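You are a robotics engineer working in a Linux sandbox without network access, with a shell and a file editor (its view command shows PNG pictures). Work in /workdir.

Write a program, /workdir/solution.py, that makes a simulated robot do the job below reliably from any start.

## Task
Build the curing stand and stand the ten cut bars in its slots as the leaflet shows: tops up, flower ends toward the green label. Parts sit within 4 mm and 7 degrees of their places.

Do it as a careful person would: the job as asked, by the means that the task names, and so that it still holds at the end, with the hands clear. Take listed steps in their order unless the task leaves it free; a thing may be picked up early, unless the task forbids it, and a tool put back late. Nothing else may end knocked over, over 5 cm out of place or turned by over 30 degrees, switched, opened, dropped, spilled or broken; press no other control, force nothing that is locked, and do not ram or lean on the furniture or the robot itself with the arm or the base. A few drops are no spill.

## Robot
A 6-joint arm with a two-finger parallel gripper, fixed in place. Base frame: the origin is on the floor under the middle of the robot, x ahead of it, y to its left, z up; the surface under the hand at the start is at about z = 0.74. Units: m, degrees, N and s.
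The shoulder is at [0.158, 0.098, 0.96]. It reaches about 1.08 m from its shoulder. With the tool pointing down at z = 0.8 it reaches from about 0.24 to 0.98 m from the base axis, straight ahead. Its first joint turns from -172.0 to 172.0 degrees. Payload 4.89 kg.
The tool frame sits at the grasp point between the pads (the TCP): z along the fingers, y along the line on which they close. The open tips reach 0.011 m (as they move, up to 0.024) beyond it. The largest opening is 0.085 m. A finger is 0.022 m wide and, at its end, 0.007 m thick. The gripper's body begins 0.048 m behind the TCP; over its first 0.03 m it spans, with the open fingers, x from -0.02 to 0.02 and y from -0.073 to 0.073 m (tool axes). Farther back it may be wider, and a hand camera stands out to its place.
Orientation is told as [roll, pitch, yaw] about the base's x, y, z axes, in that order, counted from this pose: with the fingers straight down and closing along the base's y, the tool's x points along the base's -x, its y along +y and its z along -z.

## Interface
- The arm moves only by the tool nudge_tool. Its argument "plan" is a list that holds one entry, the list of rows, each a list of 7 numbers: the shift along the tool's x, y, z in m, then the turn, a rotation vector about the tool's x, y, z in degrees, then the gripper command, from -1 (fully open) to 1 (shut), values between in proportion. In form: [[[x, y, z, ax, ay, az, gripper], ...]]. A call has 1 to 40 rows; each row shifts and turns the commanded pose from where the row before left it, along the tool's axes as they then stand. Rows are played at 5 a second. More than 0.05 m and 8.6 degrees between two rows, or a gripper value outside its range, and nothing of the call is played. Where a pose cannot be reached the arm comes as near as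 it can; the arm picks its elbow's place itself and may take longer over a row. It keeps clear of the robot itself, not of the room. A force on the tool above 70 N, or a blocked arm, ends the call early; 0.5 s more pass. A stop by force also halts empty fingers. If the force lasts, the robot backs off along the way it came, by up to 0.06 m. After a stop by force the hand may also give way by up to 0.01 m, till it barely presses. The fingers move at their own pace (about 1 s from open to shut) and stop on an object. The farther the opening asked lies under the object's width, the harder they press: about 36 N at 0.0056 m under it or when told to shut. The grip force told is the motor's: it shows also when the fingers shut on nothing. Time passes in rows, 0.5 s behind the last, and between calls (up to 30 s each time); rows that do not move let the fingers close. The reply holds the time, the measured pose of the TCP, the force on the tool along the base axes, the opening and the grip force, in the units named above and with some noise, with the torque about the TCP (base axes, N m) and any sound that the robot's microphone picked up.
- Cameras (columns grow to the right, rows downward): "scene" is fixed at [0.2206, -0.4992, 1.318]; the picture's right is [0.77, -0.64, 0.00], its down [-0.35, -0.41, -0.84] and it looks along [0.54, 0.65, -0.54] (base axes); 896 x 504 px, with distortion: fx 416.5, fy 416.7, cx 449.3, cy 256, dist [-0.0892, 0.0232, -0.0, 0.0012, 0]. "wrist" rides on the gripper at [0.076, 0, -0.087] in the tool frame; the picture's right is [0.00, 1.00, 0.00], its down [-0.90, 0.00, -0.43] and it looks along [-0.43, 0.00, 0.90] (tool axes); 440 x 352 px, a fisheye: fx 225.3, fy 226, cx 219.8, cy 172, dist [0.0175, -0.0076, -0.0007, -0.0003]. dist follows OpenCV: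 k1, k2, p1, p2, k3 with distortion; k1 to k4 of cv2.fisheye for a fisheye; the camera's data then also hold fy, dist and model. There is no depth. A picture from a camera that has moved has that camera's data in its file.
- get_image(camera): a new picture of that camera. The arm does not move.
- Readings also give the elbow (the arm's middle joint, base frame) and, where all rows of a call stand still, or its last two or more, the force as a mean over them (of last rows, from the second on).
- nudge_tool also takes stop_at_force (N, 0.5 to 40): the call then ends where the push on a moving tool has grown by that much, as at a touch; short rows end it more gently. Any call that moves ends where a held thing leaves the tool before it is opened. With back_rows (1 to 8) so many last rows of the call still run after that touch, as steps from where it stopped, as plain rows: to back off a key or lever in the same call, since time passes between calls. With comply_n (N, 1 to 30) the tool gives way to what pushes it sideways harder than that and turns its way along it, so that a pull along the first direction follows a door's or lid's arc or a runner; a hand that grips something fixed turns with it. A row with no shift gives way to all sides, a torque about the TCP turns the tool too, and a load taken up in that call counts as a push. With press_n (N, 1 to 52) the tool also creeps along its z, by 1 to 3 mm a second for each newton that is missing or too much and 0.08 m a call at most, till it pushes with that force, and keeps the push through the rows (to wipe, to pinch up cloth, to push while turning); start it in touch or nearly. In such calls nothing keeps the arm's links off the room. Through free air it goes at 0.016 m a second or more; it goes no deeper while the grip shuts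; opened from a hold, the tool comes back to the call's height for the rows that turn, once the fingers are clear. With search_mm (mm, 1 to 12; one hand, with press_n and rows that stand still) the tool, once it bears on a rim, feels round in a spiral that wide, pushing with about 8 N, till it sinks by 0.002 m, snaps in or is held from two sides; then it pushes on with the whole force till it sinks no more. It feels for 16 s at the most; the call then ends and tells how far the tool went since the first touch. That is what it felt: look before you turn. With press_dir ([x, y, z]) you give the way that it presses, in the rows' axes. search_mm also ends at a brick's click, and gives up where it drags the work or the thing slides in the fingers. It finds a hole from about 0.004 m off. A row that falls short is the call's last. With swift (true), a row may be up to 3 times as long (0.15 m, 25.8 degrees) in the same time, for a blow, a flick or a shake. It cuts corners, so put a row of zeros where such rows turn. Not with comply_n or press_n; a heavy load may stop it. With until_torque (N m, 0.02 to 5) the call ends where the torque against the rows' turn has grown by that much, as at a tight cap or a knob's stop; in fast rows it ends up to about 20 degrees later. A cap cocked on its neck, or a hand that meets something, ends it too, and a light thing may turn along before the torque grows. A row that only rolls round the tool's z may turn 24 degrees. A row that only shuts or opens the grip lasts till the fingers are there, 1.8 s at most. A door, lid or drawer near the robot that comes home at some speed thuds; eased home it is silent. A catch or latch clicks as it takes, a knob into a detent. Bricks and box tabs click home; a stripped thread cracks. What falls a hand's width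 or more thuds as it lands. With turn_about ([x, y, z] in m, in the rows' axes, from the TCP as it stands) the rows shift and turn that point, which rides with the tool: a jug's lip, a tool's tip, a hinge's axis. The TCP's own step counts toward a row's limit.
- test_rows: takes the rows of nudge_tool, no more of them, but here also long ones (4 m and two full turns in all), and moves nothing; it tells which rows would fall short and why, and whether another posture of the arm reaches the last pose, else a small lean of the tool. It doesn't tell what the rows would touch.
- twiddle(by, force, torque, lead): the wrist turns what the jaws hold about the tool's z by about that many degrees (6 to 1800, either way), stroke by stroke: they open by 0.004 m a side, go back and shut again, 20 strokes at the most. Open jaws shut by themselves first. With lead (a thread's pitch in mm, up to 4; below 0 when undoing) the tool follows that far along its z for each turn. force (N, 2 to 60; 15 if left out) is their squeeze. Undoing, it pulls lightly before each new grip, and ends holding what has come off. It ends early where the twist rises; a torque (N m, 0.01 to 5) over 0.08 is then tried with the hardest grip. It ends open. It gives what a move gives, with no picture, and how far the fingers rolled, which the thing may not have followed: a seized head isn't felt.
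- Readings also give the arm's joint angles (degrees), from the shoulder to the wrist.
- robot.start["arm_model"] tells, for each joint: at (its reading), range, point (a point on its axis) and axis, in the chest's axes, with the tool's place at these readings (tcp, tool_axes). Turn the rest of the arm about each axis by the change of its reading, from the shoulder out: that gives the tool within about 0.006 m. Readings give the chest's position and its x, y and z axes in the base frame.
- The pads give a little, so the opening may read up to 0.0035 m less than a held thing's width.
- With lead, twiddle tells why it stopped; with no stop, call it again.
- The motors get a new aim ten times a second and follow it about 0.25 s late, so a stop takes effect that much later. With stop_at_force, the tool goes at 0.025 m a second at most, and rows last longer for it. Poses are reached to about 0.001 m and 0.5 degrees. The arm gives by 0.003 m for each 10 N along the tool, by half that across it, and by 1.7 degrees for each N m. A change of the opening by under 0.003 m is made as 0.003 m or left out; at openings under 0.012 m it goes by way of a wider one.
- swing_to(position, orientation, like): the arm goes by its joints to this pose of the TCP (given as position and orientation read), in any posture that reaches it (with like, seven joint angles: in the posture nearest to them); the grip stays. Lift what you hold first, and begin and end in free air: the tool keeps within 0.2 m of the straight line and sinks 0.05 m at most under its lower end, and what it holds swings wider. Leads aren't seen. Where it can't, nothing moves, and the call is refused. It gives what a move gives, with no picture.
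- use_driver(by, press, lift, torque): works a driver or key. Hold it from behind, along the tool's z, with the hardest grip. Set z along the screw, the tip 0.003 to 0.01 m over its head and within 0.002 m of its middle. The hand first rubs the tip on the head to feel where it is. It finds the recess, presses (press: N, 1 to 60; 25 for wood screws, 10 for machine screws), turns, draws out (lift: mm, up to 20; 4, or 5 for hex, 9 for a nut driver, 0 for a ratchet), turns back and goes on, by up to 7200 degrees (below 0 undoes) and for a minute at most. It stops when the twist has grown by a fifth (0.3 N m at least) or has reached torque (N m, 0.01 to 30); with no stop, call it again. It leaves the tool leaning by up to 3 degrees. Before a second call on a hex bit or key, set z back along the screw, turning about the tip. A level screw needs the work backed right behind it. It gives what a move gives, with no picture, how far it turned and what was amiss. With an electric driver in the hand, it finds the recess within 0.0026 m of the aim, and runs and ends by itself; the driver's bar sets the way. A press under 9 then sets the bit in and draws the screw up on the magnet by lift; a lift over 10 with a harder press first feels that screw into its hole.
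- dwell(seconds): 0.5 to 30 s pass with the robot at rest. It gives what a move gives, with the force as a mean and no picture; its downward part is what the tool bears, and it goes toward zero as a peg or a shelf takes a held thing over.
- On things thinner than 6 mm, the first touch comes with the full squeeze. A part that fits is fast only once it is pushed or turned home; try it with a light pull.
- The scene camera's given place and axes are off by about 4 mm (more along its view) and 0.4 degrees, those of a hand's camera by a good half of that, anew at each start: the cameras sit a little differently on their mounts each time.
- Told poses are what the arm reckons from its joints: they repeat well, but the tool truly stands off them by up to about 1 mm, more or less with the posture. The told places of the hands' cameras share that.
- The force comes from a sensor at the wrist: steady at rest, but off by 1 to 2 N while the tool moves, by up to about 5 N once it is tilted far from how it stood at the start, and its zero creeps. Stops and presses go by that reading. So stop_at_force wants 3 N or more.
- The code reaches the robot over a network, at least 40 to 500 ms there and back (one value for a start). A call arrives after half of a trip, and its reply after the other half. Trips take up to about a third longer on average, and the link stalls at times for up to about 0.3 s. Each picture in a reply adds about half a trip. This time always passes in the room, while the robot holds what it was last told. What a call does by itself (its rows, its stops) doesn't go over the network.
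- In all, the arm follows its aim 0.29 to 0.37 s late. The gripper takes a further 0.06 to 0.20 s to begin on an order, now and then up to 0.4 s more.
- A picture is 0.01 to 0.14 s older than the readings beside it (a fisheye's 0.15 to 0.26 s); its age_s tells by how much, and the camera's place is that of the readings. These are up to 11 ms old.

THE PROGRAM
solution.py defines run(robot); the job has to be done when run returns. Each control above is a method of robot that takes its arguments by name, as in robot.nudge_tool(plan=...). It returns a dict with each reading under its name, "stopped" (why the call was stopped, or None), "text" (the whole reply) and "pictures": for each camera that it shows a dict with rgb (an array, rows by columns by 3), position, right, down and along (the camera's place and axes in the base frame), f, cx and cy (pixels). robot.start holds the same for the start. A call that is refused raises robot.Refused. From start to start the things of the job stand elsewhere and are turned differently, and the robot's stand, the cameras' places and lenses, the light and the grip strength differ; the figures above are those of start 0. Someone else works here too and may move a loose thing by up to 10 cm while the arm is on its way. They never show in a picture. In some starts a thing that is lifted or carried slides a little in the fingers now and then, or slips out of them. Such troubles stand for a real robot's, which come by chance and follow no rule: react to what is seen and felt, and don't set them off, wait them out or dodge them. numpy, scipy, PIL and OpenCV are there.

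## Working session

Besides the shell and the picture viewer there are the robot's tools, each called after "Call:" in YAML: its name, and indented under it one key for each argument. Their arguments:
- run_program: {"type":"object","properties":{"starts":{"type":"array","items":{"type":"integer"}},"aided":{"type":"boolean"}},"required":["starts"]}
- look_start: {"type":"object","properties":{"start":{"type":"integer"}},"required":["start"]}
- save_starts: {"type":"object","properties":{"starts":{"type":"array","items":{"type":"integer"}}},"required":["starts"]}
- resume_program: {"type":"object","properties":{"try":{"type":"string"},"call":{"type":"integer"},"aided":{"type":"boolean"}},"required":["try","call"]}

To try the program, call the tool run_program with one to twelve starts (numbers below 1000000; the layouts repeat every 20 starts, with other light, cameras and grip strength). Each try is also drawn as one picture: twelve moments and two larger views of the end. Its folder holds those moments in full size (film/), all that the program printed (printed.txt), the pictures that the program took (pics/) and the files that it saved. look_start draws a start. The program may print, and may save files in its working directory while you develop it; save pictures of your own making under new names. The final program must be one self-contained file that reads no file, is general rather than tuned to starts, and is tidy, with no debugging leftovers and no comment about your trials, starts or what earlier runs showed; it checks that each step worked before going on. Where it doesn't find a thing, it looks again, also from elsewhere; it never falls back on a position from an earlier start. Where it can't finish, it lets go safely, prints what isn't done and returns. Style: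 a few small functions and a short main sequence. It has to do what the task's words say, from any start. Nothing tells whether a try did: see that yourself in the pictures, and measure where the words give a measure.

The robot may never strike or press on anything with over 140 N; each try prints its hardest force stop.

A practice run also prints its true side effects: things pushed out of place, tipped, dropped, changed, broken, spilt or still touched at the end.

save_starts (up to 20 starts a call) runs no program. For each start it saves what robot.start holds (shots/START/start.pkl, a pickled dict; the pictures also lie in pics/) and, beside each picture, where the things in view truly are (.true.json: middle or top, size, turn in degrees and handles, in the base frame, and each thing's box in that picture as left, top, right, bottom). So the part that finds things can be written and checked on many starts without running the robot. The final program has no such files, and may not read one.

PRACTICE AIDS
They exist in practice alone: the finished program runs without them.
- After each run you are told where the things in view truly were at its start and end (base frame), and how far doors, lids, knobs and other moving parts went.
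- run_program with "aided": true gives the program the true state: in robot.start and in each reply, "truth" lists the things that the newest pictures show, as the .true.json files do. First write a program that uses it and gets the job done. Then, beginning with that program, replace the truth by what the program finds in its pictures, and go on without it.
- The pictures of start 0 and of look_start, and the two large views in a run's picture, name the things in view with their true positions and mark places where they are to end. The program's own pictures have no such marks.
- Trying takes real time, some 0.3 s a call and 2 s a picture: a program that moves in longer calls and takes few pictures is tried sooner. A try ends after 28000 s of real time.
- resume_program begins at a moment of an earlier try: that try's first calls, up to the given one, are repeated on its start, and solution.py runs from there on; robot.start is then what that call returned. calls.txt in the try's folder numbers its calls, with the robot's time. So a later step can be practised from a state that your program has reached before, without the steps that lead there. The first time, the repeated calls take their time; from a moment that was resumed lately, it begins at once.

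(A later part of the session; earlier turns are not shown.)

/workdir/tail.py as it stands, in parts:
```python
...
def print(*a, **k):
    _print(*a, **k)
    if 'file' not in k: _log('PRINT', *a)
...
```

View /workdir/v/end1071.png

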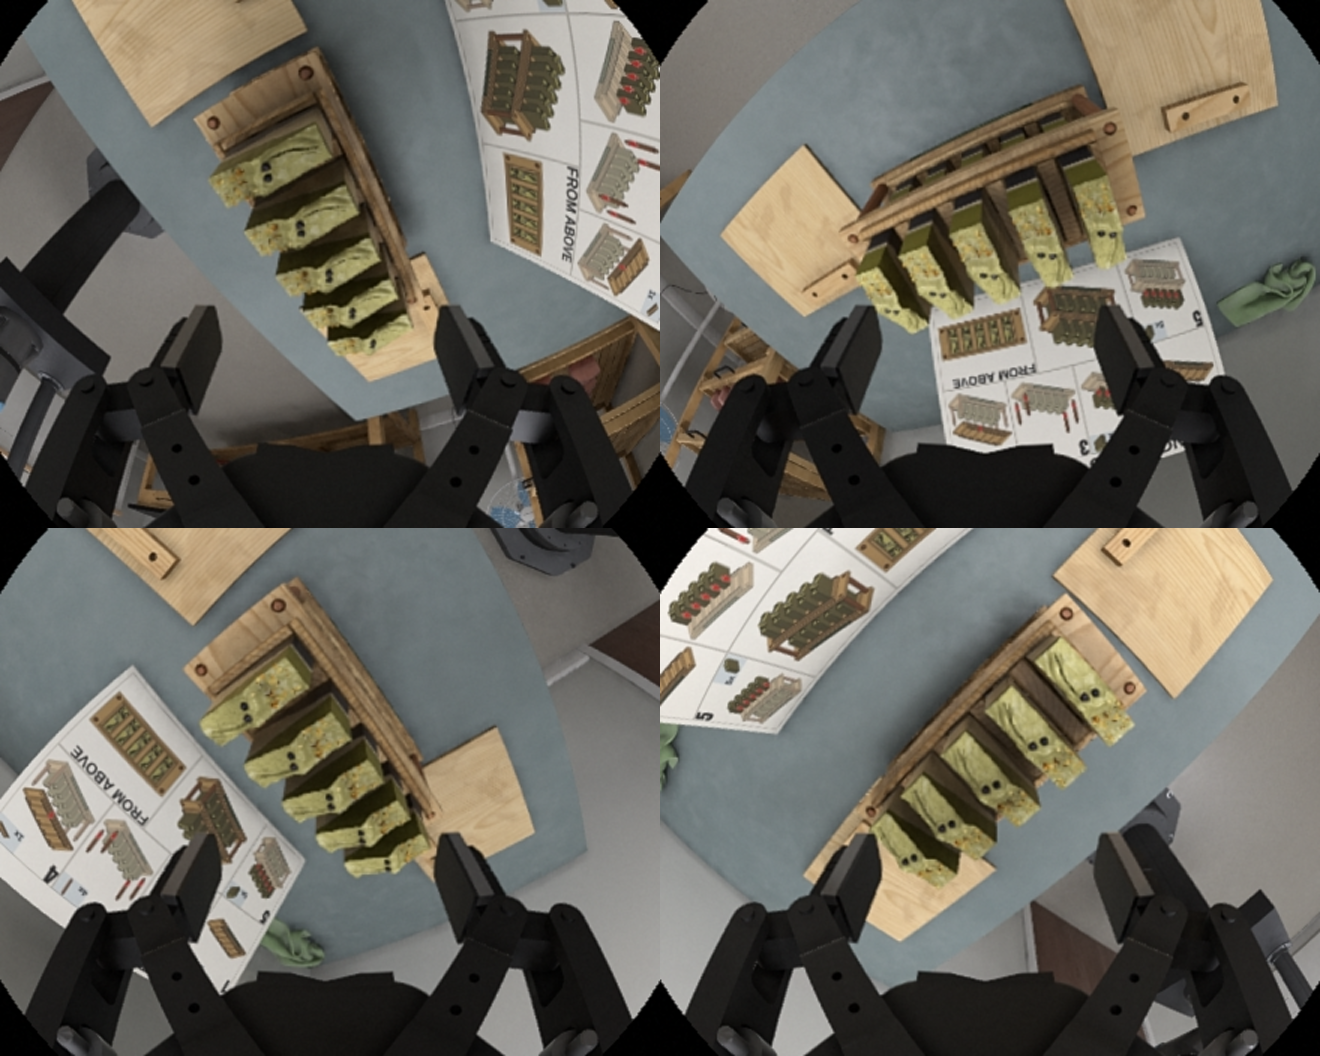

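Call:
run_program:
  starts: [1074,1075,1076,1077,1078,1079,1080,1081,1082,1083]

```text
start 1074: the program ran to its end; ended at 635 s after 252 calls; force stops 0; side effects: none; picture: runs/048_start1074/film.png
truly, at the start (base frame, m): curing stand base middle [0.652, -0.104, 0.756], turned -90.0 degrees; upper deck middle [0.501, -0.096, 0.753], turned -83.0 degrees; cut soap bar middle [0.55, 0.328, 0.788], turned -99.0 degrees; cut soap bar middle [0.542, 0.278, 0.788], turned -99.0 degrees; cut soap bar middle [0.534, 0.229, 0.788], turned -99.0 degrees; cut soap bar middle [0.526, 0.18, 0.788], turned -99.0 degrees; cut soap bar middle [0.518, 0.13, 0.788], turned -99.0 degrees; stand post middle [0.647, 0.251, 0.815], turned -99.0 degrees; stand post middle [0.634, 0.172, 0.815], turned -99.0 degrees; cut soap bar middle [0.547, -0.292, 0.788], turned -91.0 degrees; cut soap bar middle [0.546, -0.342, 0.788], turned -91.0 degrees; cut soap bar middle [0.546, -0.392, 0.788], turned -91.0 degrees; cut soap bar middle [0.545, -0.442, 0.788], turned -91.0 degrees; cut soap bar middle [0.544, -0.492, 0.788], turned -91.0 degrees; stand post middle [0.654, -0.353, 0.815], turned -91.0 degrees; stand post middle [0.653, -0.433, 0.815], turned -91.0 degrees
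truly, at the end (base frame, m): curing stand base middle [0.652, -0.104, 0.756], turned -90.0 degrees; upper deck middle [0.652, -0.105, 0.871], turned -89.0 degrees; cut soap bar middle [0.65, -0.016, 0.908], turned -89.0 degrees; cut soap bar middle [0.65, -0.061, 0.908], turned -89.0 degrees; cut soap bar middle [0.65, -0.105, 0.908], turned -90.0 degrees; cut soap bar middle [0.651, -0.151, 0.908], turned -90.0 degrees; cut soap bar middle [0.651, -0.196, 0.908], turned -90.0 degrees; stand post middle [0.609, 0.023, 0.808], turned -158.0 degrees; stand post middle [0.693, 0.024, 0.808], turned -69.0 degrees; cut soap bar middle [0.65, -0.015, 0.796], turned -90.0 degrees; cut soap bar middle [0.651, -0.06, 0.796], turned -90.0 degrees; cut soap bar middle [0.651, -0.105, 0.796], turned -89.0 degrees; cut soap bar middle [0.652, -0.15, 0.796], turned -89.0 degrees; cut soap bar middle [0.652, -0.195, 0.796], turned -90.0 degrees; stand post middle [0.695, -0.232, 0.808], turned -100.0 degrees; stand post middle [0.611, -0.233, 0.808], turned -118.0 degrees
The stand is built and holds all ten bars.

start 1075: the program ran to its end; ended at 799 s after 358 calls; force stops 0; side effects: none; picture: runs/048_start1075/film.png
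truly, at the start (base frame, m): curing stand base middle [0.746, -0.034, 0.756], turned -95.0 degrees; upper deck middle [0.582, -0.044, 0.753], turned -99.0 degrees; cut soap bar middle [0.673, 0.398, 0.788], turned -114.0 degrees; cut soap bar middle [0.653, 0.353, 0.788], turned -114.0 degrees; cut soap bar middle [0.633, 0.307, 0.788], turned -114.0 degrees; cut soap bar middle [0.612, 0.261, 0.788], turned -114.0 degrees; cut soap bar middle [0.592, 0.216, 0.788], turned -114.0 degrees; stand post middle [0.748, 0.299, 0.815], turned -114.0 degrees; stand post middle [0.715, 0.226, 0.815], turned -114.0 degrees; cut soap bar middle [0.639, -0.248, 0.788], turned -93.0 degrees; cut soap bar middle [0.637, -0.298, 0.788], turned -93.0 degrees; cut soap bar middle [0.635, -0.348, 0.788], turned -93.0 degrees; cut soap bar middle [0.633, -0.398, 0.788], turned -93.0 degrees; cut soap bar middle [0.63, -0.448, 0.788], turned -93.0 degrees; stand post middle [0.745, -0.313, 0.815], turned -93.0 degrees; stand post middle [0.741, -0.393, 0.815], turned -93.0 degrees
truly, at the end (base frame, m): curing stand base middle [0.747, -0.034, 0.756], turned -95.0 degrees; upper deck middle [0.746, -0.034, 0.871], turned -95.0 degrees; cut soap bar middle [0.755, 0.055, 0.908], turned -94.0 degrees; cut soap bar middle [0.751, 0.012, 0.908], turned -94.0 degrees; cut soap bar middle [0.748, -0.034, 0.908], turned -95.0 degrees; cut soap bar middle [0.744, -0.078, 0.908], turned -95.0 degrees; cut soap bar middle [0.74, -0.123, 0.908], turned -95.0 degrees; stand post middle [0.716, 0.097, 0.808], turned -175.0 degrees; stand post middle [0.799, 0.09, 0.808], turned -78.0 degrees; cut soap bar middle [0.755, 0.056, 0.796], turned -95.0 degrees; cut soap bar middle [0.751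, 0.011, 0.796], turned -95.0 degrees; cut soap bar middle [0.747, -0.035, 0.796], turned -95.0 degrees; cut soap bar middle [0.744, -0.078, 0.796], turned -95.0 degrees; cut soap bar middle [0.74, -0.123, 0.796], turned -95.0 degrees; stand post middle [0.778, -0.165, 0.808], turned -104.0 degrees; stand post middle [0.694, -0.158, 0.808], turned -120.0 degrees
Looking again: the bar does not go down
Looking again: the hand is empty
The stand is built and holds all ten bars.

start 1076: the program ran to its end; ended at 636 s after 271 calls; force stops 0; side effects: none; picture: runs/048_start1076/film.png
truly, at the start (base frame, m): curing stand base middle [0.788, 0.045, 0.756], turned -92.0 degrees; upper deck middle [0.65, 0.057, 0.753], turned -88.0 degrees; cut soap bar middle [0.727, 0.482, 0.788], turned -95.0 degrees; cut soap bar middle [0.722, 0.432, 0.788], turned -95.0 degrees; cut soap bar middle [0.718, 0.382, 0.788], turned -95.0 degrees; cut soap bar middle [0.713, 0.333, 0.788], turned -95.0 degrees; cut soap bar middle [0.708, 0.283, 0.788], turned -95.0 degrees; stand post middle [0.829, 0.412, 0.815], turned -95.0 degrees; stand post middle [0.822, 0.332, 0.815], turned -95.0 degrees; cut soap bar middle [0.688, -0.152, 0.788], turned -89.0 degrees; cut soap bar middle [0.689, -0.202, 0.788], turned -89.0 degrees; cut soap bar middle [0.69, -0.252, 0.788], turned -89.0 degrees; cut soap bar middle [0.691, -0.302, 0.788], turned -89.0 degrees; cut soap bar middle [0.691, -0.352, 0.788], turned -89.0 degrees; stand post middle [0.797, -0.211, 0.815], turned -89.0 degrees; stand post middle [0.799, -0.291, 0.815], turned -89.0 degrees
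truly, at the end (base frame, m): curing stand base middle [0.788, 0.047, 0.756], turned -91.0 degrees; upper deck middle [0.788, 0.047, 0.871], turned -91.0 degrees; cut soap bar middle [0.791, 0.137, 0.908], turned -91.0 degrees; cut soap bar middle [0.788, 0.093, 0.908], turned -91.0 degrees; cut soap bar middle [0.788, 0.048, 0.908], turned -91.0 degrees; cut soap bar middle [0.788, 0.003, 0.908], turned -91.0 degrees; cut soap bar middle [0.787, -0.042, 0.908], turned -91.0 degrees; stand post middle [0.749, 0.176, 0.808], turned -160.0 degrees; stand post middle [0.834, 0.174, 0.808], turned -66.0 degrees; cut soap bar middle [0.79, 0.137, 0.796], turned -92.0 degrees; cut soap bar middle [0.79, 0.092, 0.796], turned -91.0 degrees; cut soap bar middle [0.789, 0.047, 0.796], turned -91.0 degrees; cut soap bar middle [0.787, 0.003, 0.796], turned -92.0 degrees; cut soap bar middle [0.787, -0.043, 0.796], turned -91.0 degrees; stand post middle [0.827, -0.083, 0.808], turned -116.0 degrees; stand post middle [0.743, -0.08, 0.808], turned -124.0 degrees
The stand is built and holds all ten bars.

start 1077: the program ran to its end; ended at 709 s after 326 calls; force stops 0; side effects: none; picture: runs/048_start1077/film.png
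truly, at the start (base frame, m): curing stand base middle [0.672, 0.022, 0.756], turned -89.0 degrees; upper deck middle [0.529, 0.035, 0.753], turned -89.0 degrees; cut soap bar middle [0.588, 0.427, 0.788], turned -90.0 degrees; cut soap bar middle [0.588, 0.377, 0.788], turned -90.0 degrees; cut soap bar middle [0.588, 0.327, 0.788], turned -90.0 degrees; cut soap bar middle [0.589, 0.277, 0.788], turned -90.0 degrees; cut soap bar middle [0.589, 0.227, 0.788], turned -90.0 degrees; stand post middle [0.696, 0.367, 0.815], turned -90.0 degrees; stand post middle [0.697, 0.287, 0.815], turned -90.0 degrees; cut soap bar middle [0.605, -0.197, 0.788], turned -86.0 degrees; cut soap bar middle [0.608, -0.247, 0.788], turned -86.0 degrees; cut soap bar middle [0.612, -0.297, 0.788], turned -86.0 degrees; cut soap bar middle [0.615, -0.347, 0.788], turned -86.0 degrees; cut soap bar middle [0.619, -0.397, 0.788], turned -86.0 degrees; stand post middle [0.717, -0.249, 0.815], turned -86.0 degrees; stand post middle [0.722, -0.329, 0.815], turned -86.0 degrees
truly, at the end (base frame, m): curing stand base middle [0.671, 0.022, 0.756], turned -89.0 degrees; upper deck middle [0.67, 0.022, 0.871], turned -89.0 degrees; cut soap bar middle [0.667, 0.113, 0.908], turned -89.0 degrees; cut soap bar middle [0.668, 0.068, 0.908], turned -89.0 degrees; cut soap bar middle [0.669, 0.022, 0.908], turned -89.0 degrees; cut soap bar middle [0.67, -0.022, 0.908], turned -89.0 degrees; cut soap bar middle [0.671, -0.067, 0.908], turned -88.0 degrees; stand post middle [0.625, 0.149, 0.808], turned -158.0 degrees; stand post middle [0.709, 0.151, 0.808], turned -62.0 degrees; cut soap bar middle [0.667, 0.113, 0.796], turned -89.0 degrees; cut soap bar middle [0.669, 0.068, 0.796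], turned -88.0 degrees; cut soap bar middle [0.671, 0.023, 0.796], turned -88.0 degrees; cut soap bar middle [0.67, -0.022, 0.796], turned -88.0 degrees; cut soap bar middle [0.671, -0.067, 0.796], turned -89.0 degrees; stand post middle [0.715, -0.105, 0.808], turned -97.0 degrees; stand post middle [0.631, -0.107, 0.808], turned -105.0 degrees
Looking again: the bar does not go down
The stand is built and holds all ten bars.

start 1078: the program ran to its end; ended at 875 s after 365 calls; force stops 0; side effects: none; picture: runs/048_start1078/film.png
truly, at the start (base frame, m): curing stand base middle [0.755, -0.085, 0.756], turned -90.0 degrees; upper deck middle [0.59, -0.085, 0.753], turned -90.0 degrees; cut soap bar middle [0.678, 0.32, 0.788], turned -98.0 degrees; cut soap bar middle [0.671, 0.27, 0.788], turned -98.0 degrees; cut soap bar middle [0.665, 0.221, 0.788], turned -98.0 degrees; cut soap bar middle [0.658, 0.171, 0.788], turned -98.0 degrees; cut soap bar middle [0.651, 0.121, 0.788], turned -98.0 degrees; stand post middle [0.777, 0.246, 0.815], turned -98.0 degrees; stand post middle [0.766, 0.166, 0.815], turned -98.0 degrees; cut soap bar middle [0.675, -0.287, 0.788], turned -100.0 degrees; cut soap bar middle [0.667, -0.336, 0.788], turned -100.0 degrees; cut soap bar middle [0.658, -0.386, 0.788], turned -100.0 degrees; cut soap bar middle [0.65, -0.435, 0.788], turned -100.0 degrees; cut soap bar middle [0.642, -0.484, 0.788], turned -100.0 degrees; stand post middle [0.772, -0.364, 0.815], turned -100.0 degrees; stand post middle [0.758, -0.443, 0.815], turned -100.0 degrees
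truly, at the end (base frame, m): curing stand base middle [0.754, -0.086, 0.756], turned -90.0 degrees; upper deck middle [0.753, -0.086, 0.871], turned -90.0 degrees; cut soap bar middle [0.751, 0.004, 0.908], turned -90.0 degrees; cut soap bar middle [0.751, -0.041, 0.908], turned -90.0 degrees; cut soap bar middle [0.751, -0.087, 0.908], turned -90.0 degrees; cut soap bar middle [0.752, -0.132, 0.908], turned -90.0 degrees; cut soap bar middle [0.752, -0.177, 0.908], turned -90.0 degrees; stand post middle [0.711, 0.042, 0.808], turned -147.0 degrees; stand post middle [0.795, 0.042, 0.808], turned -67.0 degrees; cut soap bar middle [0.752, 0.003, 0.796], turned -90.0 degrees; cut soap bar middle [0.753, -0.042, 0.796], turned -90.0 degrees; cut soap bar middle [0.752, -0.087, 0.796], turned -90.0 degrees; cut soap bar middle [0.752, -0.132, 0.796], turned -90.0 degrees; cut soap bar middle [0.753, -0.177, 0.796], turned -90.0 degrees; stand post middle [0.796, -0.214, 0.808], turned -112.0 degrees; stand post middle [0.712, -0.214, 0.808], turned -125.0 degrees
Looking again: the arm fell short of its goal
Looking again: the bar does not go down
The stand is built and holds all ten bars.

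start 1079: the program ran to its end; ended at 747 s after 322 calls; force stops 0; side effects: none; picture: runs/048_start1079/film.png
truly, at the start (base frame, m): curing stand base middle [0.723, -0.054, 0.756], turned -90.0 degrees; upper deck middle [0.567, -0.026, 0.753], turned -95.0 degrees; cut soap bar middle [0.636, 0.381, 0.788], turned -82.0 degrees; cut soap bar middle [0.643, 0.332, 0.788], turned -82.0 degrees; cut soap bar middle [0.65, 0.282, 0.788], turned -82.0 degrees; cut soap bar middle [0.656, 0.232, 0.788], turned -82.0 degrees; cut soap bar middle [0.663, 0.183, 0.788], turned -82.0 degrees; stand post middle [0.752, 0.336, 0.815], turned -82.0 degrees; stand post middle [0.762, 0.257, 0.815], turned -82.0 degrees; cut soap bar middle [0.652, -0.244, 0.788], turned -91.0 degrees; cut soap bar middle [0.651, -0.294, 0.788], turned -91.0 degrees; cut soap bar middle [0.65, -0.344, 0.788], turned -91.0 degrees; cut soap bar middle [0.649, -0.394, 0.788], turned -91.0 degrees; cut soap bar middle [0.648, -0.444, 0.788], turned -91.0 degrees; stand post middle [0.759, -0.306, 0.815], turned -91.0 degrees; stand post middle [0.757, -0.386, 0.815], turned -91.0 degrees
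truly, at the end (base frame, m): curing stand base middle [0.724, -0.054, 0.756], turned -90.0 degrees; upper deck middle [0.724, -0.054, 0.871], turned -90.0 degrees; cut soap bar middle [0.724, 0.036, 0.908], turned -90.0 degrees; cut soap bar middle [0.724, -0.009, 0.908], turned -90.0 degrees; cut soap bar middle [0.723, -0.053, 0.908], turned -90.0 degrees; cut soap bar middle [0.723, -0.099, 0.908], turned -90.0 degrees; cut soap bar middle [0.724, -0.144, 0.908], turned -90.0 degrees; stand post middle [0.682, 0.074, 0.808], turned -140.0 degrees; stand post middle [0.766, 0.074, 0.808], turned -48.0 degrees; cut soap bar middle [0.725, 0.037, 0.796], turned -90.0 degrees; cut soap bar middle [0.724, -0.009, 0.796], turned -90.0 degrees; cut soap bar middle [0.723, -0.1, 0.796], turned -90.0 degrees; cut soap bar middle [0.724, -0.143, 0.796], turned -90.0 degrees; cut soap bar middle [0.724, -0.054, 0.796], turned -90.0 degrees; stand post middle [0.766, -0.182, 0.808], turned -103.0 degrees; stand post middle [0.682, -0.182, 0.808], turned -117.0 degrees
Looking again: stopped in row 20: the held thing left the tool; the commanded pose is now the measured one
The stand is built and holds all ten bars.

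start 1080: the program ran to its end; ended at 697 s after 301 calls; force stops 0; side effects: none; picture: runs/048_start1080/film.png
truly, at the start (base frame, m): curing stand base middle [0.815, -0.024, 0.756], turned -101.0 degrees; upper deck middle [0.628, -0.041, 0.753], turned -85.0 degrees; cut soap bar middle [0.689, 0.379, 0.788], turned -88.0 degrees; cut soap bar middle [0.691, 0.329, 0.788], turned -88.0 degrees; cut soap bar middle [0.693, 0.279, 0.788], turned -88.0 degrees; cut soap bar middle [0.694, 0.229, 0.788], turned -88.0 degrees; cut soap bar middle [0.696, 0.179, 0.788], turned -88.0 degrees; stand post middle [0.799, 0.323, 0.815], turned -88.0 degrees; stand post middle [0.802, 0.243, 0.815], turned -88.0 degrees; cut soap bar middle [0.687, -0.245, 0.788], turned -90.0 degrees; cut soap bar middle [0.687, -0.295, 0.788], turned -90.0 degrees; cut soap bar middle [0.687, -0.345, 0.788], turned -90.0 degrees; cut soap bar middle [0.687, -0.395, 0.788], turned -90.0 degrees; cut soap bar middle [0.687, -0.445, 0.788], turned -90.0 degrees; stand post middle [0.795, -0.305, 0.815], turned -90.0 degrees; stand post middle [0.795, -0.385, 0.815], turned -90.0 degrees
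truly, at the end (base frame, m): curing stand base middle [0.815, -0.022, 0.756], turned -101.0 degrees; upper deck middle [0.816, -0.022, 0.871], turned -101.0 degrees; cut soap bar middle [0.832, 0.067, 0.908], turned -101.0 degrees; cut soap bar middle [0.824, 0.022, 0.908], turned -101.0 degrees; cut soap bar middle [0.806, -0.065, 0.908], turned -101.0 degrees; cut soap bar middle [0.799, -0.109, 0.908], turned -101.0 degrees; cut soap bar middle [0.798, -0.11, 0.796], turned -101.0 degrees; stand post middle [0.798, 0.112, 0.808], turned -53.0 degrees; stand post middle [0.881, 0.095, 0.808], turned -62.0 degrees; cut soap bar middle [0.832, 0.067, 0.796], turned -101.0 degrees; cut soap bar middle [0.824, 0.022, 0.796], turned -101.0 degrees; cut soap bar middle [0.815, -0.021, 0.796], turned -101.0 degrees; cut soap bar middle [0.806, -0.066, 0.796], turned -101.0 degrees; cut soap bar middle [0.814, -0.021, 0.908], turned -101.0 degrees; stand post middle [0.832, -0.156, 0.808], turned -114.0 degrees; stand post middle [0.749, -0.14, 0.808], turned -124.0 degrees
The stand is built and holds all ten bars.

start 1081: the program ran to its end; ended at 730 s after 345 calls; force stops 0; side effects: none; picture: runs/048_start1081/film.png
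truly, at the start (base frame, m): curing stand base middle [0.684, -0.043, 0.756], turned -91.0 degrees; upper deck middle [0.536, -0.037, 0.753], turned -91.0 degrees; cut soap bar middle [0.591, 0.375, 0.788], turned -97.0 degrees; cut soap bar middle [0.585, 0.326, 0.788], turned -97.0 degrees; cut soap bar middle [0.579, 0.276, 0.788], turned -97.0 degrees; cut soap bar middle [0.573, 0.226, 0.788], turned -97.0 degrees; cut soap bar middle [0.567, 0.177, 0.788], turned -97.0 degrees; stand post middle [0.692, 0.303, 0.815], turned -97.0 degrees; stand post middle [0.682, 0.223, 0.815], turned -97.0 degrees; cut soap bar middle [0.604, -0.242, 0.788], turned -96.0 degrees; cut soap bar middle [0.598, -0.291, 0.788], turned -96.0 degrees; cut soap bar middle [0.593, -0.341, 0.788], turned -96.0 degrees; cut soap bar middle [0.587, -0.391, 0.788], turned -96.0 degrees; cut soap bar middle [0.581, -0.44, 0.788], turned -96.0 degrees; stand post middle [0.705, -0.313, 0.815], turned -96.0 degrees; stand post middle [0.696, -0.393, 0.815], turned -96.0 degrees
truly, at the end (base frame, m): curing stand base middle [0.682, -0.043, 0.756], turned -91.0 degrees; upper deck middle [0.681, -0.043, 0.871], turned -91.0 degrees; cut soap bar middle [0.683, 0.047, 0.908], turned -91.0 degrees; cut soap bar middle [0.682, 0.003, 0.908], turned -91.0 degrees; cut soap bar middle [0.68, -0.042, 0.908], turned -91.0 degrees; cut soap bar middle [0.679, -0.087, 0.908], turned -92.0 degrees; cut soap bar middle [0.678, -0.132, 0.908], turned -91.0 degrees; stand post middle [0.643, 0.086, 0.808], turned -164.0 degrees; stand post middle [0.727, 0.084, 0.808], turned -63.0 degrees; cut soap bar middle [0.682, 0.047, 0.796], turned -92.0 degrees; cut soap bar middle [0.682, 0.002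, 0.796], turned -91.0 degrees; cut soap bar middle [0.682, -0.043, 0.796], turned -91.0 degrees; cut soap bar middle [0.68, -0.088, 0.796], turned -91.0 degrees; cut soap bar middle [0.679, -0.134, 0.796], turned -91.0 degrees; stand post middle [0.721, -0.172, 0.808], turned -107.0 degrees; stand post middle [0.637, -0.17, 0.808], turned -132.0 degrees
Looking again: the bar does not go down
The stand is built and holds all ten bars.

start 1082: the program ran to its end; ended at 617 s after 272 calls; force stops 0; side effects: none; picture: runs/048_start1082/film.png
truly, at the start (base frame, m): curing stand base middle [0.669, 0.067, 0.756], turned -91.0 degrees; upper deck middle [0.519, 0.058, 0.753], turned -85.0 degrees; cut soap bar middle [0.616, 0.474, 0.788], turned -89.0 degrees; cut soap bar middle [0.616, 0.424, 0.788], turned -89.0 degrees; cut soap bar middle [0.617, 0.374, 0.788], turned -89.0 degrees; cut soap bar middle [0.617, 0.324, 0.788], turned -89.0 degrees; cut soap bar middle [0.618, 0.274, 0.788], turned -89.0 degrees; stand post middle [0.725, 0.415, 0.815], turned -89.0 degrees; stand post middle [0.725, 0.335, 0.815], turned -89.0 degrees; cut soap bar middle [0.589, -0.139, 0.788], turned -90.0 degrees; cut soap bar middle [0.589, -0.189, 0.788], turned -90.0 degrees; cut soap bar middle [0.59, -0.239, 0.788], turned -90.0 degrees; cut soap bar middle [0.59, -0.289, 0.788], turned -90.0 degrees; cut soap bar middle [0.59, -0.339, 0.788], turned -90.0 degrees; stand post middle [0.698, -0.199, 0.815], turned -90.0 degrees; stand post middle [0.698, -0.279, 0.815], turned -90.0 degrees
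truly, at the end (base frame, m): curing stand base middle [0.67, 0.071, 0.756], turned -91.0 degrees; upper deck middle [0.67, 0.071, 0.871], turned -90.0 degrees; cut soap bar middle [0.671, 0.162, 0.908], turned -90.0 degrees; cut soap bar middle [0.669, 0.117, 0.908], turned -90.0 degrees; cut soap bar middle [0.67, 0.072, 0.908], turned -90.0 degrees; cut soap bar middle [0.669, 0.027, 0.908], turned -90.0 degrees; cut soap bar middle [0.669, -0.018, 0.908], turned -90.0 degrees; stand post middle [0.629, 0.199, 0.808], turned -159.0 degrees; stand post middle [0.713, 0.199, 0.808], turned -56.0 degrees; cut soap bar middle [0.669, 0.161, 0.796], turned -91.0 degrees; cut soap bar middle [0.671, 0.117, 0.796], turned -90.0 degrees; cut soap bar middle [0.669, 0.072, 0.796], turned -90.0 degrees; cut soap bar middle [0.67, 0.026, 0.796], turned -90.0 degrees; cut soap bar middle [0.669, -0.019, 0.796], turned -90.0 degrees; stand post middle [0.71, -0.058, 0.808], turned -106.0 degrees; stand post middle [0.627, -0.057, 0.808], turned -117.0 degrees
The stand is built and holds all ten bars.

start 1083: the program ran to its end; ended at 668 s after 287 calls; force stops 0; side effects: none; picture: runs/048_start1083/film.png
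truly, at the start (base frame, m): curing stand base middle [0.653, 0.023, 0.756], turned -96.0 degrees; upper deck middle [0.485, 0.009, 0.753], turned -89.0 degrees; cut soap bar middle [0.529, 0.421, 0.788], turned -85.0 degrees; cut soap bar middle [0.533, 0.372, 0.788], turned -85.0 degrees; cut soap bar middle [0.537, 0.322, 0.788], turned -85.0 degrees; cut soap bar middle [0.542, 0.272, 0.788], turned -85.0 degrees; cut soap bar middle [0.546, 0.222, 0.788], turned -85.0 degrees; stand post middle [0.642, 0.371, 0.815], turned -85.0 degrees; stand post middle [0.649, 0.291, 0.815], turned -85.0 degrees; cut soap bar middle [0.556, -0.191, 0.788], turned -99.0 degrees; cut soap bar middle [0.548, -0.241, 0.788], turned -99.0 degrees; cut soap bar middle [0.541, -0.29, 0.788], turned -99.0 degrees; cut soap bar middle [0.533, -0.34, 0.788], turned -99.0 degrees; cut soap bar middle [0.525, -0.389, 0.788], turned -99.0 degrees; stand post middle [0.654, -0.268, 0.815], turned -99.0 degrees; stand post middle [0.641, -0.347, 0.815], turned -99.0 degrees
truly, at the end (base frame, m): curing stand base middle [0.654, 0.023, 0.756], turned -95.0 degrees; upper deck middle [0.654, 0.024, 0.871], turned -96.0 degrees; cut soap bar middle [0.658, 0.069, 0.908], turned -96.0 degrees; cut soap bar middle [0.654, 0.024, 0.908], turned -96.0 degrees; cut soap bar middle [0.649, -0.021, 0.908], turned -95.0 degrees; cut soap bar middle [0.644, -0.066, 0.908], turned -96.0 degrees; cut soap bar middle [0.645, -0.066, 0.796], turned -95.0 degrees; stand post middle [0.624, 0.154, 0.808], turned -58.0 degrees; stand post middle [0.708, 0.147, 0.808], turned -67.0 degrees; cut soap bar middle [0.664, 0.113, 0.796], turned -96.0 degrees; cut soap bar middle [0.659, 0.068, 0.796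], turned -95.0 degrees; cut soap bar middle [0.654, 0.023, 0.796], turned -95.0 degrees; cut soap bar middle [0.65, -0.021, 0.796], turned -95.0 degrees; cut soap bar middle [0.662, 0.113, 0.908], turned -95.0 degrees; stand post middle [0.684, -0.108, 0.808], turned -116.0 degrees; stand post middle [0.6, -0.1, 0.808], turned -124.0 degrees
Looking again: stopped in row 15: the held thing left the tool; the commanded pose is now the measured one
The stand is built and holds all ten bars.
```

```bash
cd /workdir && cat > /tmp/meas.py <<'E'
import numpy as np
R={
1074:("652 -104 -90","652 -105","650 -16 650 -61 650 -105 651 -151 651 -196","650 -15 651 -60 651 -105 652 -150 652 -195","609 23 693 24 695 -232 611 -233"),
1075:("747 -34 -95","746 -34","755 55 751 12 748 -34 744 -78 740 -123","755 56 751 11 747 -35 744 -78 740 -123","716 97 799 90 778 -165 694 -158"),
1076:("788 47 -91","788 47","791 137 788 93 788 48 788 3 787 -42","790 137 790 92 789 47 787 3 787 -43","749 176 834 174 827 -83 743 -80"),
1077:("671 22 -89","670 22","667 113 668 68 669 22 670 -22 671 -67","667 113 669 68 671 23 670 -22 671 -67","625 149 709 151 715 -105 631 -107"),
1078:("754 -86 -90","753 -86","751 4 751 -41 751 -87 752 -132 752 -177","752 3 753 -42 752 -87 752 -132 753 -177","711 42 795 42 796 -214 712 -214"),
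1079:("724 -54 -90","724 -54","724 36 724 -9 723 -53 723 -99 724 -144","725 37 724 -9 723 -100 724 -143 724 -54","682 74 766 74 766 -182 682 -182"),
1080:("815 -22 -101","816 -22","832 67 824 22 806 -65 799 -109 814 -21","798 -110 832 67 824 22 815 -21 806 -66","798 112 881 95 832 -156 749 -140"),
1081:("682 -43 -91","681 -43","683 47 682 3 680 -42 679 -87 678 -132","682 47 682 2 682 -43 680 -88 679 -134","643 86 727 84 721 -172 637 -170"),
1082:("670 71 -91","670 71","671 162 669 117 670 72 669 27 669 -18","669 161 671 117 669 72 670 26 669 -19","629 199 713 199 710 -58 627 -57"),
1083:("654 23 -95","654 24","658 69 654 24 649 -21 644 -66 662 113","645 -66 664 113 659 68 654 23 650 -21","624 154 708 147 684 -108 600 -100")}
for k,(b,d,u,l,p) in R.items():
    b=np.array(b.split(),float); a=np.radians(b[2]+90); M=np.array([[np.cos(a),-np.sin(a)],[np.sin(a),np.cos(a)]])
    f=lambda s:(np.array(s.split(),float).reshape(-1,2)-b[:2])@M
    S=np.array([(0,45*i) for i in range(-2,3)]); H=np.array([(x,y) for x in(42,-42) for y in (128,-128)])
    e=lambda P,T:np.linalg.norm(P[:,None]-T,axis=2).min(0).max().round(1)
    print(k,'deck',e(f(d),np.zeros((1,2))),'upper',e(f(u),S),'(to deck',e(f(u)-f(d),S),') lower',e(f(l),S),'posts',e(f(p),H))
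E
./py /tmp/meas.py; cat sm.py | head -30; cat seq.sh; cat nud.py; ls runs/048_start1078; head -5 runs/048_start1078/calls.txt
```

```text
1074 deck 1.0 upper 2.8 (to deck 2.2 ) lower 2.2 posts 1.4
1075 deck 1.0 upper 1.2 (to deck 2.1 ) lower 1.2 posts 1.0
1076 deck 0.0 upper 1.4 (to deck 1.4 ) lower 1.2 posts 1.8
1077 deck 1.0 upper 2.6 (to deck 1.8 ) lower 2.6 posts 1.8
1078 deck 1.0 upper 3.2 (to deck 2.2 ) lower 2.2 posts 1.0
1079 deck 0.0 upper 1.4 (to deck 1.4 ) lower 1.4 posts 0.0
1080 deck 1.0 upper 1.8 (to deck 2.2 ) lower 1.0 posts 0.7
1081 deck 1.0 upper 2.6 (to deck 1.7 ) lower 1.8 posts 0.8
1082 deck 0.0 upper 2.0 (to deck 2.0 ) lower 2.6 posts 1.4
1083 deck 1.0 upper 2.3 (to deck 2.2 ) lower 2.2 posts 1.3
# compact log summary
import sys,glob,re
for d in sorted(glob.glob('/workdir/runs/'+sys.argv[1]+'*')):
    print('==',d.split('/')[-1],end='')
    for l in open(d+'/log.txt'):
        if not l.startswith('['): continue
        n=l[1:].split()[0]; t=l.split('] ',1)[1].strip()
        if t.startswith('choose'):
            m=re.match(r"choose (\d+)s \('(\w+).*?', ([\d.]+), '(.*?)/.*?', '(.*?)/.*?', .*, (.*)\)",t)
            print(f"\n{n} {m[2]}{'*' if m[6]=='None' else ''} {float(m[3])*1e3:.0f} {m[4]}>{m[5]}"+(f' {m[1]}s' if int(m[1])>5 else ''),end='')
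        elif t.startswith('picked') and float(t.split()[2])>26: print(' w'+t.split()[2],end='')
        elif t.startswith('aim'): print(' '+t[4:].replace(' tilt ','t'),end='')
        elif t.startswith('touch'): print(' dz'+t.split()[3]+('' if 'True' in t else '!'),end='')
        elif t.startswith('align'):
            m=re.match(r"align (\S+) (\d+) (\w).*?(e\(\S+ \S+)?( \S+\) tilt.*)?$",t)
            if m[2]=='1' or float(m[1])<.6: print(f" {m[3]}{m[1][1:]}{(m[4] or 'e(')[1:]})",end='')
        elif t.startswith('PRINT'): print(f'\n  !{n}',t[6:].replace('Looking again: ','')[:70],end='')
        elif t.startswith('survey') and "missing []" not in t and int(n)>30: print(f'\n  {n}',t[:90],end='')
        elif t.startswith(('REACH','HEARD','Trace','cpu','DROP','SLIDE','FOUND','NOPLAN','SHOVE')): print(' <'+t[:60]+'>',end='')
    print()
#!/bin/bash
for r in "$@"; do echo $r; awk '{printf "%s", ($4=="get_image")? " "$1"i" : "."}' /workdir/runs/*_start$r/calls.txt | sed 's/^.* 36i//'; echo; done
import glob,re,sys
for d in sorted(glob.glob('/workdir/runs/0*_start1???')):
    if d.split('/')[-1][:3]<sys.argv[1]: continue
    try: s=''.join('i' if 'get_image' in l else '.' for l in open(d+'/calls.txt'))
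    except: continue
    n=[len(m)-6 for m in re.findall(r'i\.\.i\.i(\.+)',s)]
    print(d.split('start')[1],[k for k in n if k>1],end='; ')
calls.txt
film
film.png
pics
printed.txt
solution.py
1 3.2 s nudge_tool
2 3.4 s get_image
3 6.8 s nudge_tool
4 7.0 s get_image
5 10.2 s nudge_tool
```

View /workdir/runs/048_start1078/film.png

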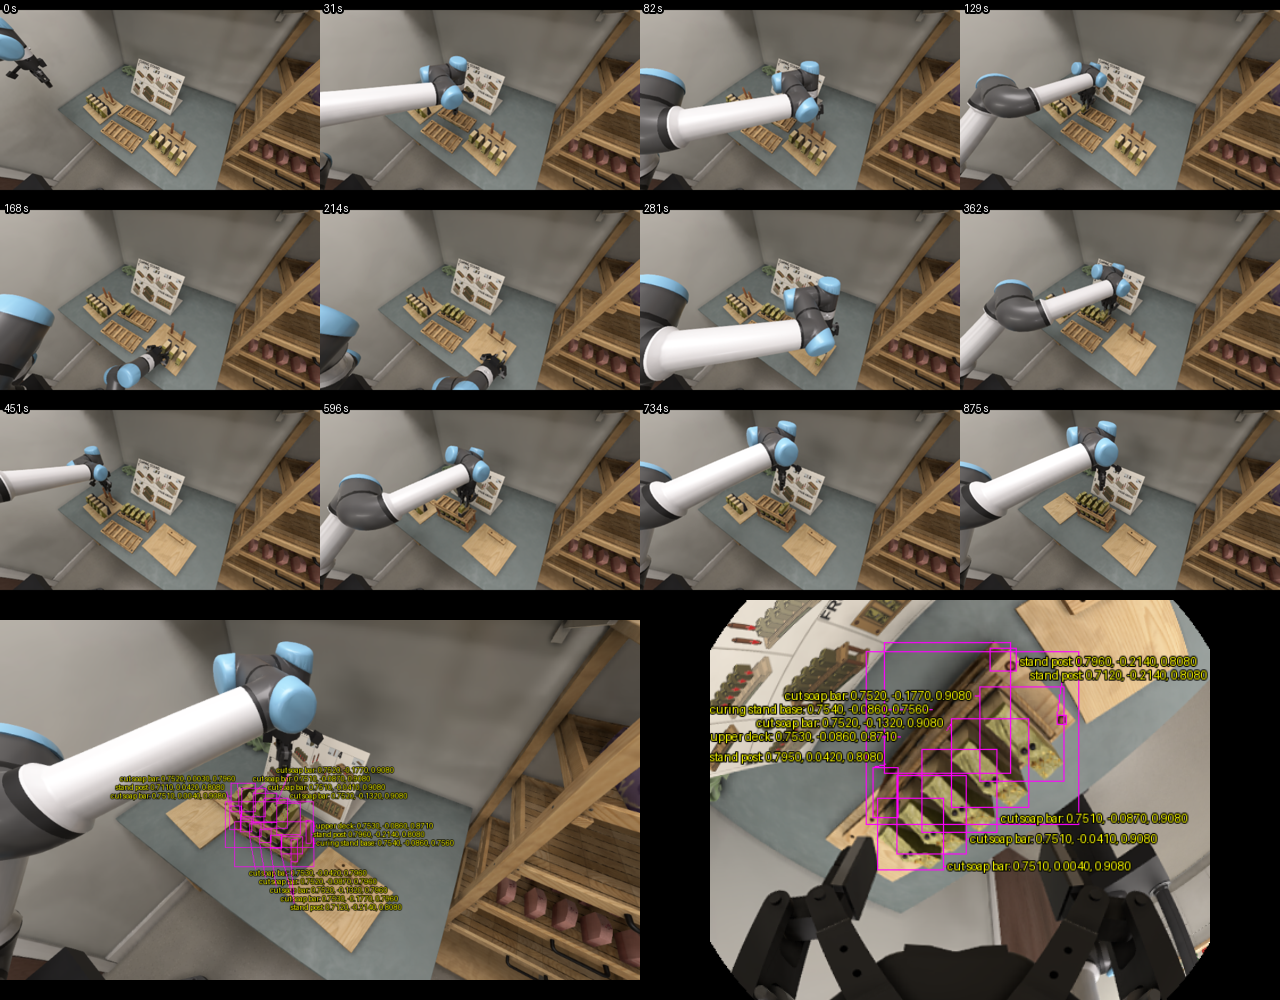

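```bash
cd /workdir && ./seq.sh 1078 1075 1080 | cut -c1-1300; cat ci.py; grep -n "def \|^class " solution.py | sed -n '75,140p'
```

```text
1078
.. 39i.. 42i. 44i...... 51i.. 54i. 56i...... 63i.. 66i. 68i...... 75i.. 78i. 80i...... 87i.. 90i. 92i.. 95i....... 103i. 105i. 107i. 109i. 111i. 113i. 115i. 117i.. 120i.. 123i. 125i...... 132i. 134i. 136i. 138i.. 141i.. 144i. 146i....... 154i.. 157i. 159i...... 166i.. 169i. 171i...... 178i.. 181i. 183i...... 190i. 192i. 194i. 196i.. 199i.. 202i. 204i...... 211i. 213i. 215i. 217i.. 220i.. 223i. 225i....................................... 265i....... 273i. 275i. 277i. 279i. 281i. 283i. 285i. 287i.. 290i.. 293i. 295i...... 302i. 304i. 306i. 308i.. 311i.. 314i. 316i...... 323i.. 326i. 328i...... 335i.. 338i. 340i...... 347i.. 350i. 352i...... 359i. 361i. 363i. 365i
1075
.. 39i.. 42i. 44i...... 51i.. 54i. 56i...... 63i.. 66i. 68i...... 75i.. 78i. 80i...... 87i.. 90i. 92i....................................... 132i....... 140i. 142i. 144i. 146i. 148i. 150i. 152i. 154i.. 157i.. 160i. 162i...... 169i. 171i. 173i. 175i.. 178i.. 181i. 183i...... 190i.. 193i. 195i............... 211i.. 214i. 216i...... 223i.. 226i. 228i...... 235i. 237i. 239i. 241i.. 244i.. 247i...... 254i. 256i. 258i. 260i. 262i. 264i. 266i. 268i.. 271i.. 274i. 276i...... 283i. 285i. 287i. 289i.. 292i.. 295i. 297i...... 304i.. 307i. 309i...... 316i.. 319i. 321i...... 328i.. 331i. 333i...... 340i.. 343i. 345i...... 352i. 354i. 356i. 358i
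1080
.. 39i.. 42i. 44i...... 51i.. 54i. 56i...... 63i.. 66i. 68i...... 75i.. 78i. 80i...... 87i.. 90i. 92i...... 99i. 101i. 103i. 105i.. 108i.. 111i. 113i...... 120i.. 123i. 125i....... 133i.. 136i. 138i...... 145i.. 148i. 150i...... 157i. 159i. 161i. 163i.. 166i.. 169i. 171i...... 178i. 180i. 182i. 184i.. 187i.. 190i. 192i...... 199i.. 202i. 204i...... 211i.. 214i. 216i...... 223i.. 226i. 228i...... 235i.. 238i. 240i...... 247i.. 250i. 252i...... 259i.. 262i. 264i...... 271i.. 274i. 276i...... 283i.. 286i. 288i...... 295i. 297i. 299i. 301i
# ci.py RUN call.. : pictures by call number -> v/pv.png
from replay import *
d=glob.glob('/workdir/runs/*'+sys.argv[1])[-1]; b=RB(d.split('/')[-1])
calls=[int(l.split()[0]) for l in open(d+'/calls.txt') if 'get_image' in l]; M=dict(zip(calls,b.order[1:])); ims=[]
for a in sys.argv[2:]:
    c=int(a); c=calls[c] if c<0 else c; v=b.view(M[c]); im=data.overlay(v,[]); cv2.putText(im,str(c),(10,40),0,1.2,(255,255,0),2); ims.append(im); print(c,M[c],np.int32(v.tool[:3,3]*1e3),np.round(v.tool[:3,2],2),'j6 %.0f'%np.degrees(last_joint(v.tool)))
data.sheet('pv',ims,min(len(ims),2 if len(ims)<5 else 3),.6 if len(ims)<5 else .5)
639:def search(kind, views, others, area, freedom):
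650:        def score(poses):
658:def search_deck(views, area):
660:    def score(poses):
675:def align(plates, views, freedom=LEVEL, calibrate=False):
680:    def misfit(values, edges):
698:def clearance(points, radii, things, floor=TABLE):
719:def hand_spheres(opening):
725:def cargo(kind, grasp, hand):
731:def loaded_spheres(opening, load):
736:def room(poses, opening, things, load=(), spare=0.0):
747:def exits(pose, direction, opening, things, load):
760:def route(start, goal, opening, things, load=()):
776:def make_grip(kind, width, opening, bites, turns):
785:def grips(kind):
787:    def all_round(step):
808:def release_opening(grip):
812:def backed(poses, distance):
818:def strain(poses, width, opening, things, lifts):
829:def plans(thing, goals, things, variety):
850:def is_at(thing, goal):
859:def near(thing, spot, reach=0.19):
863:def shift(things, plate, pose):
870:def label_contrast(pose, views):
881:def read_table(views):
892:def table_spots(mat, things):
899:class Bench:
902:    def __init__(self, robot):
908:    def known(self, *but):
911:    def missing(self, kind=None):
914:    def around(self, spot, reach=0.17):
917:    def steps(self):
927:    def sitting(self, kind, goal):
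930:    def seated(self):
934:    def open_steps(self):
942:    def travel(self, goal, held=None, grasp=None):
952:    def look(self):
956:    def look_from(self, stations):
971:    def overview(self, swing=0):
976:    def orbit(self, spot, swing=0):
985:    def focus(self, views, thing):
988:    def refit(self, thing, views):
1012:    def find(self, thing, views, area, freedom):
1019:    def find_missing(self, views, spot, *searches):
1025:    def find_deck(self, views, spot):
1031:    def check(self, views, spot):
1040:    def follow_stand(self, views):
1042:        def trial(pose):
1061:    def check_row(self, views, seats):
1071:    def survey(self, spot, swing=0, afresh=False):
1088:    def take_stock(self, places, swing=0, afresh=False):
1102:    def calibrate(self, views):
1113:    def first_look(self, swing=0):
1140:def rest_places(bench, thing, rests):
1154:def gap(thing, other):
1158:def astray(bench, thing):
1165:def candidates(bench, kind):
1167:    def order(thing):
1178:def destinations(bench, thing, goals):
1180:    def order(goal):
1190:def plan_transfer(bench, thing, goals, variety):
1205:def plan_shove(bench, post):
1225:def pick(bench, thing, plan):
1250:def aim_again(bench, thing, goal, grasp, before, plate):
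1272:def lower(arm, thing, goal, grasp, nudges):
1286:def place(bench, thing, plan, grasp, plate):
```

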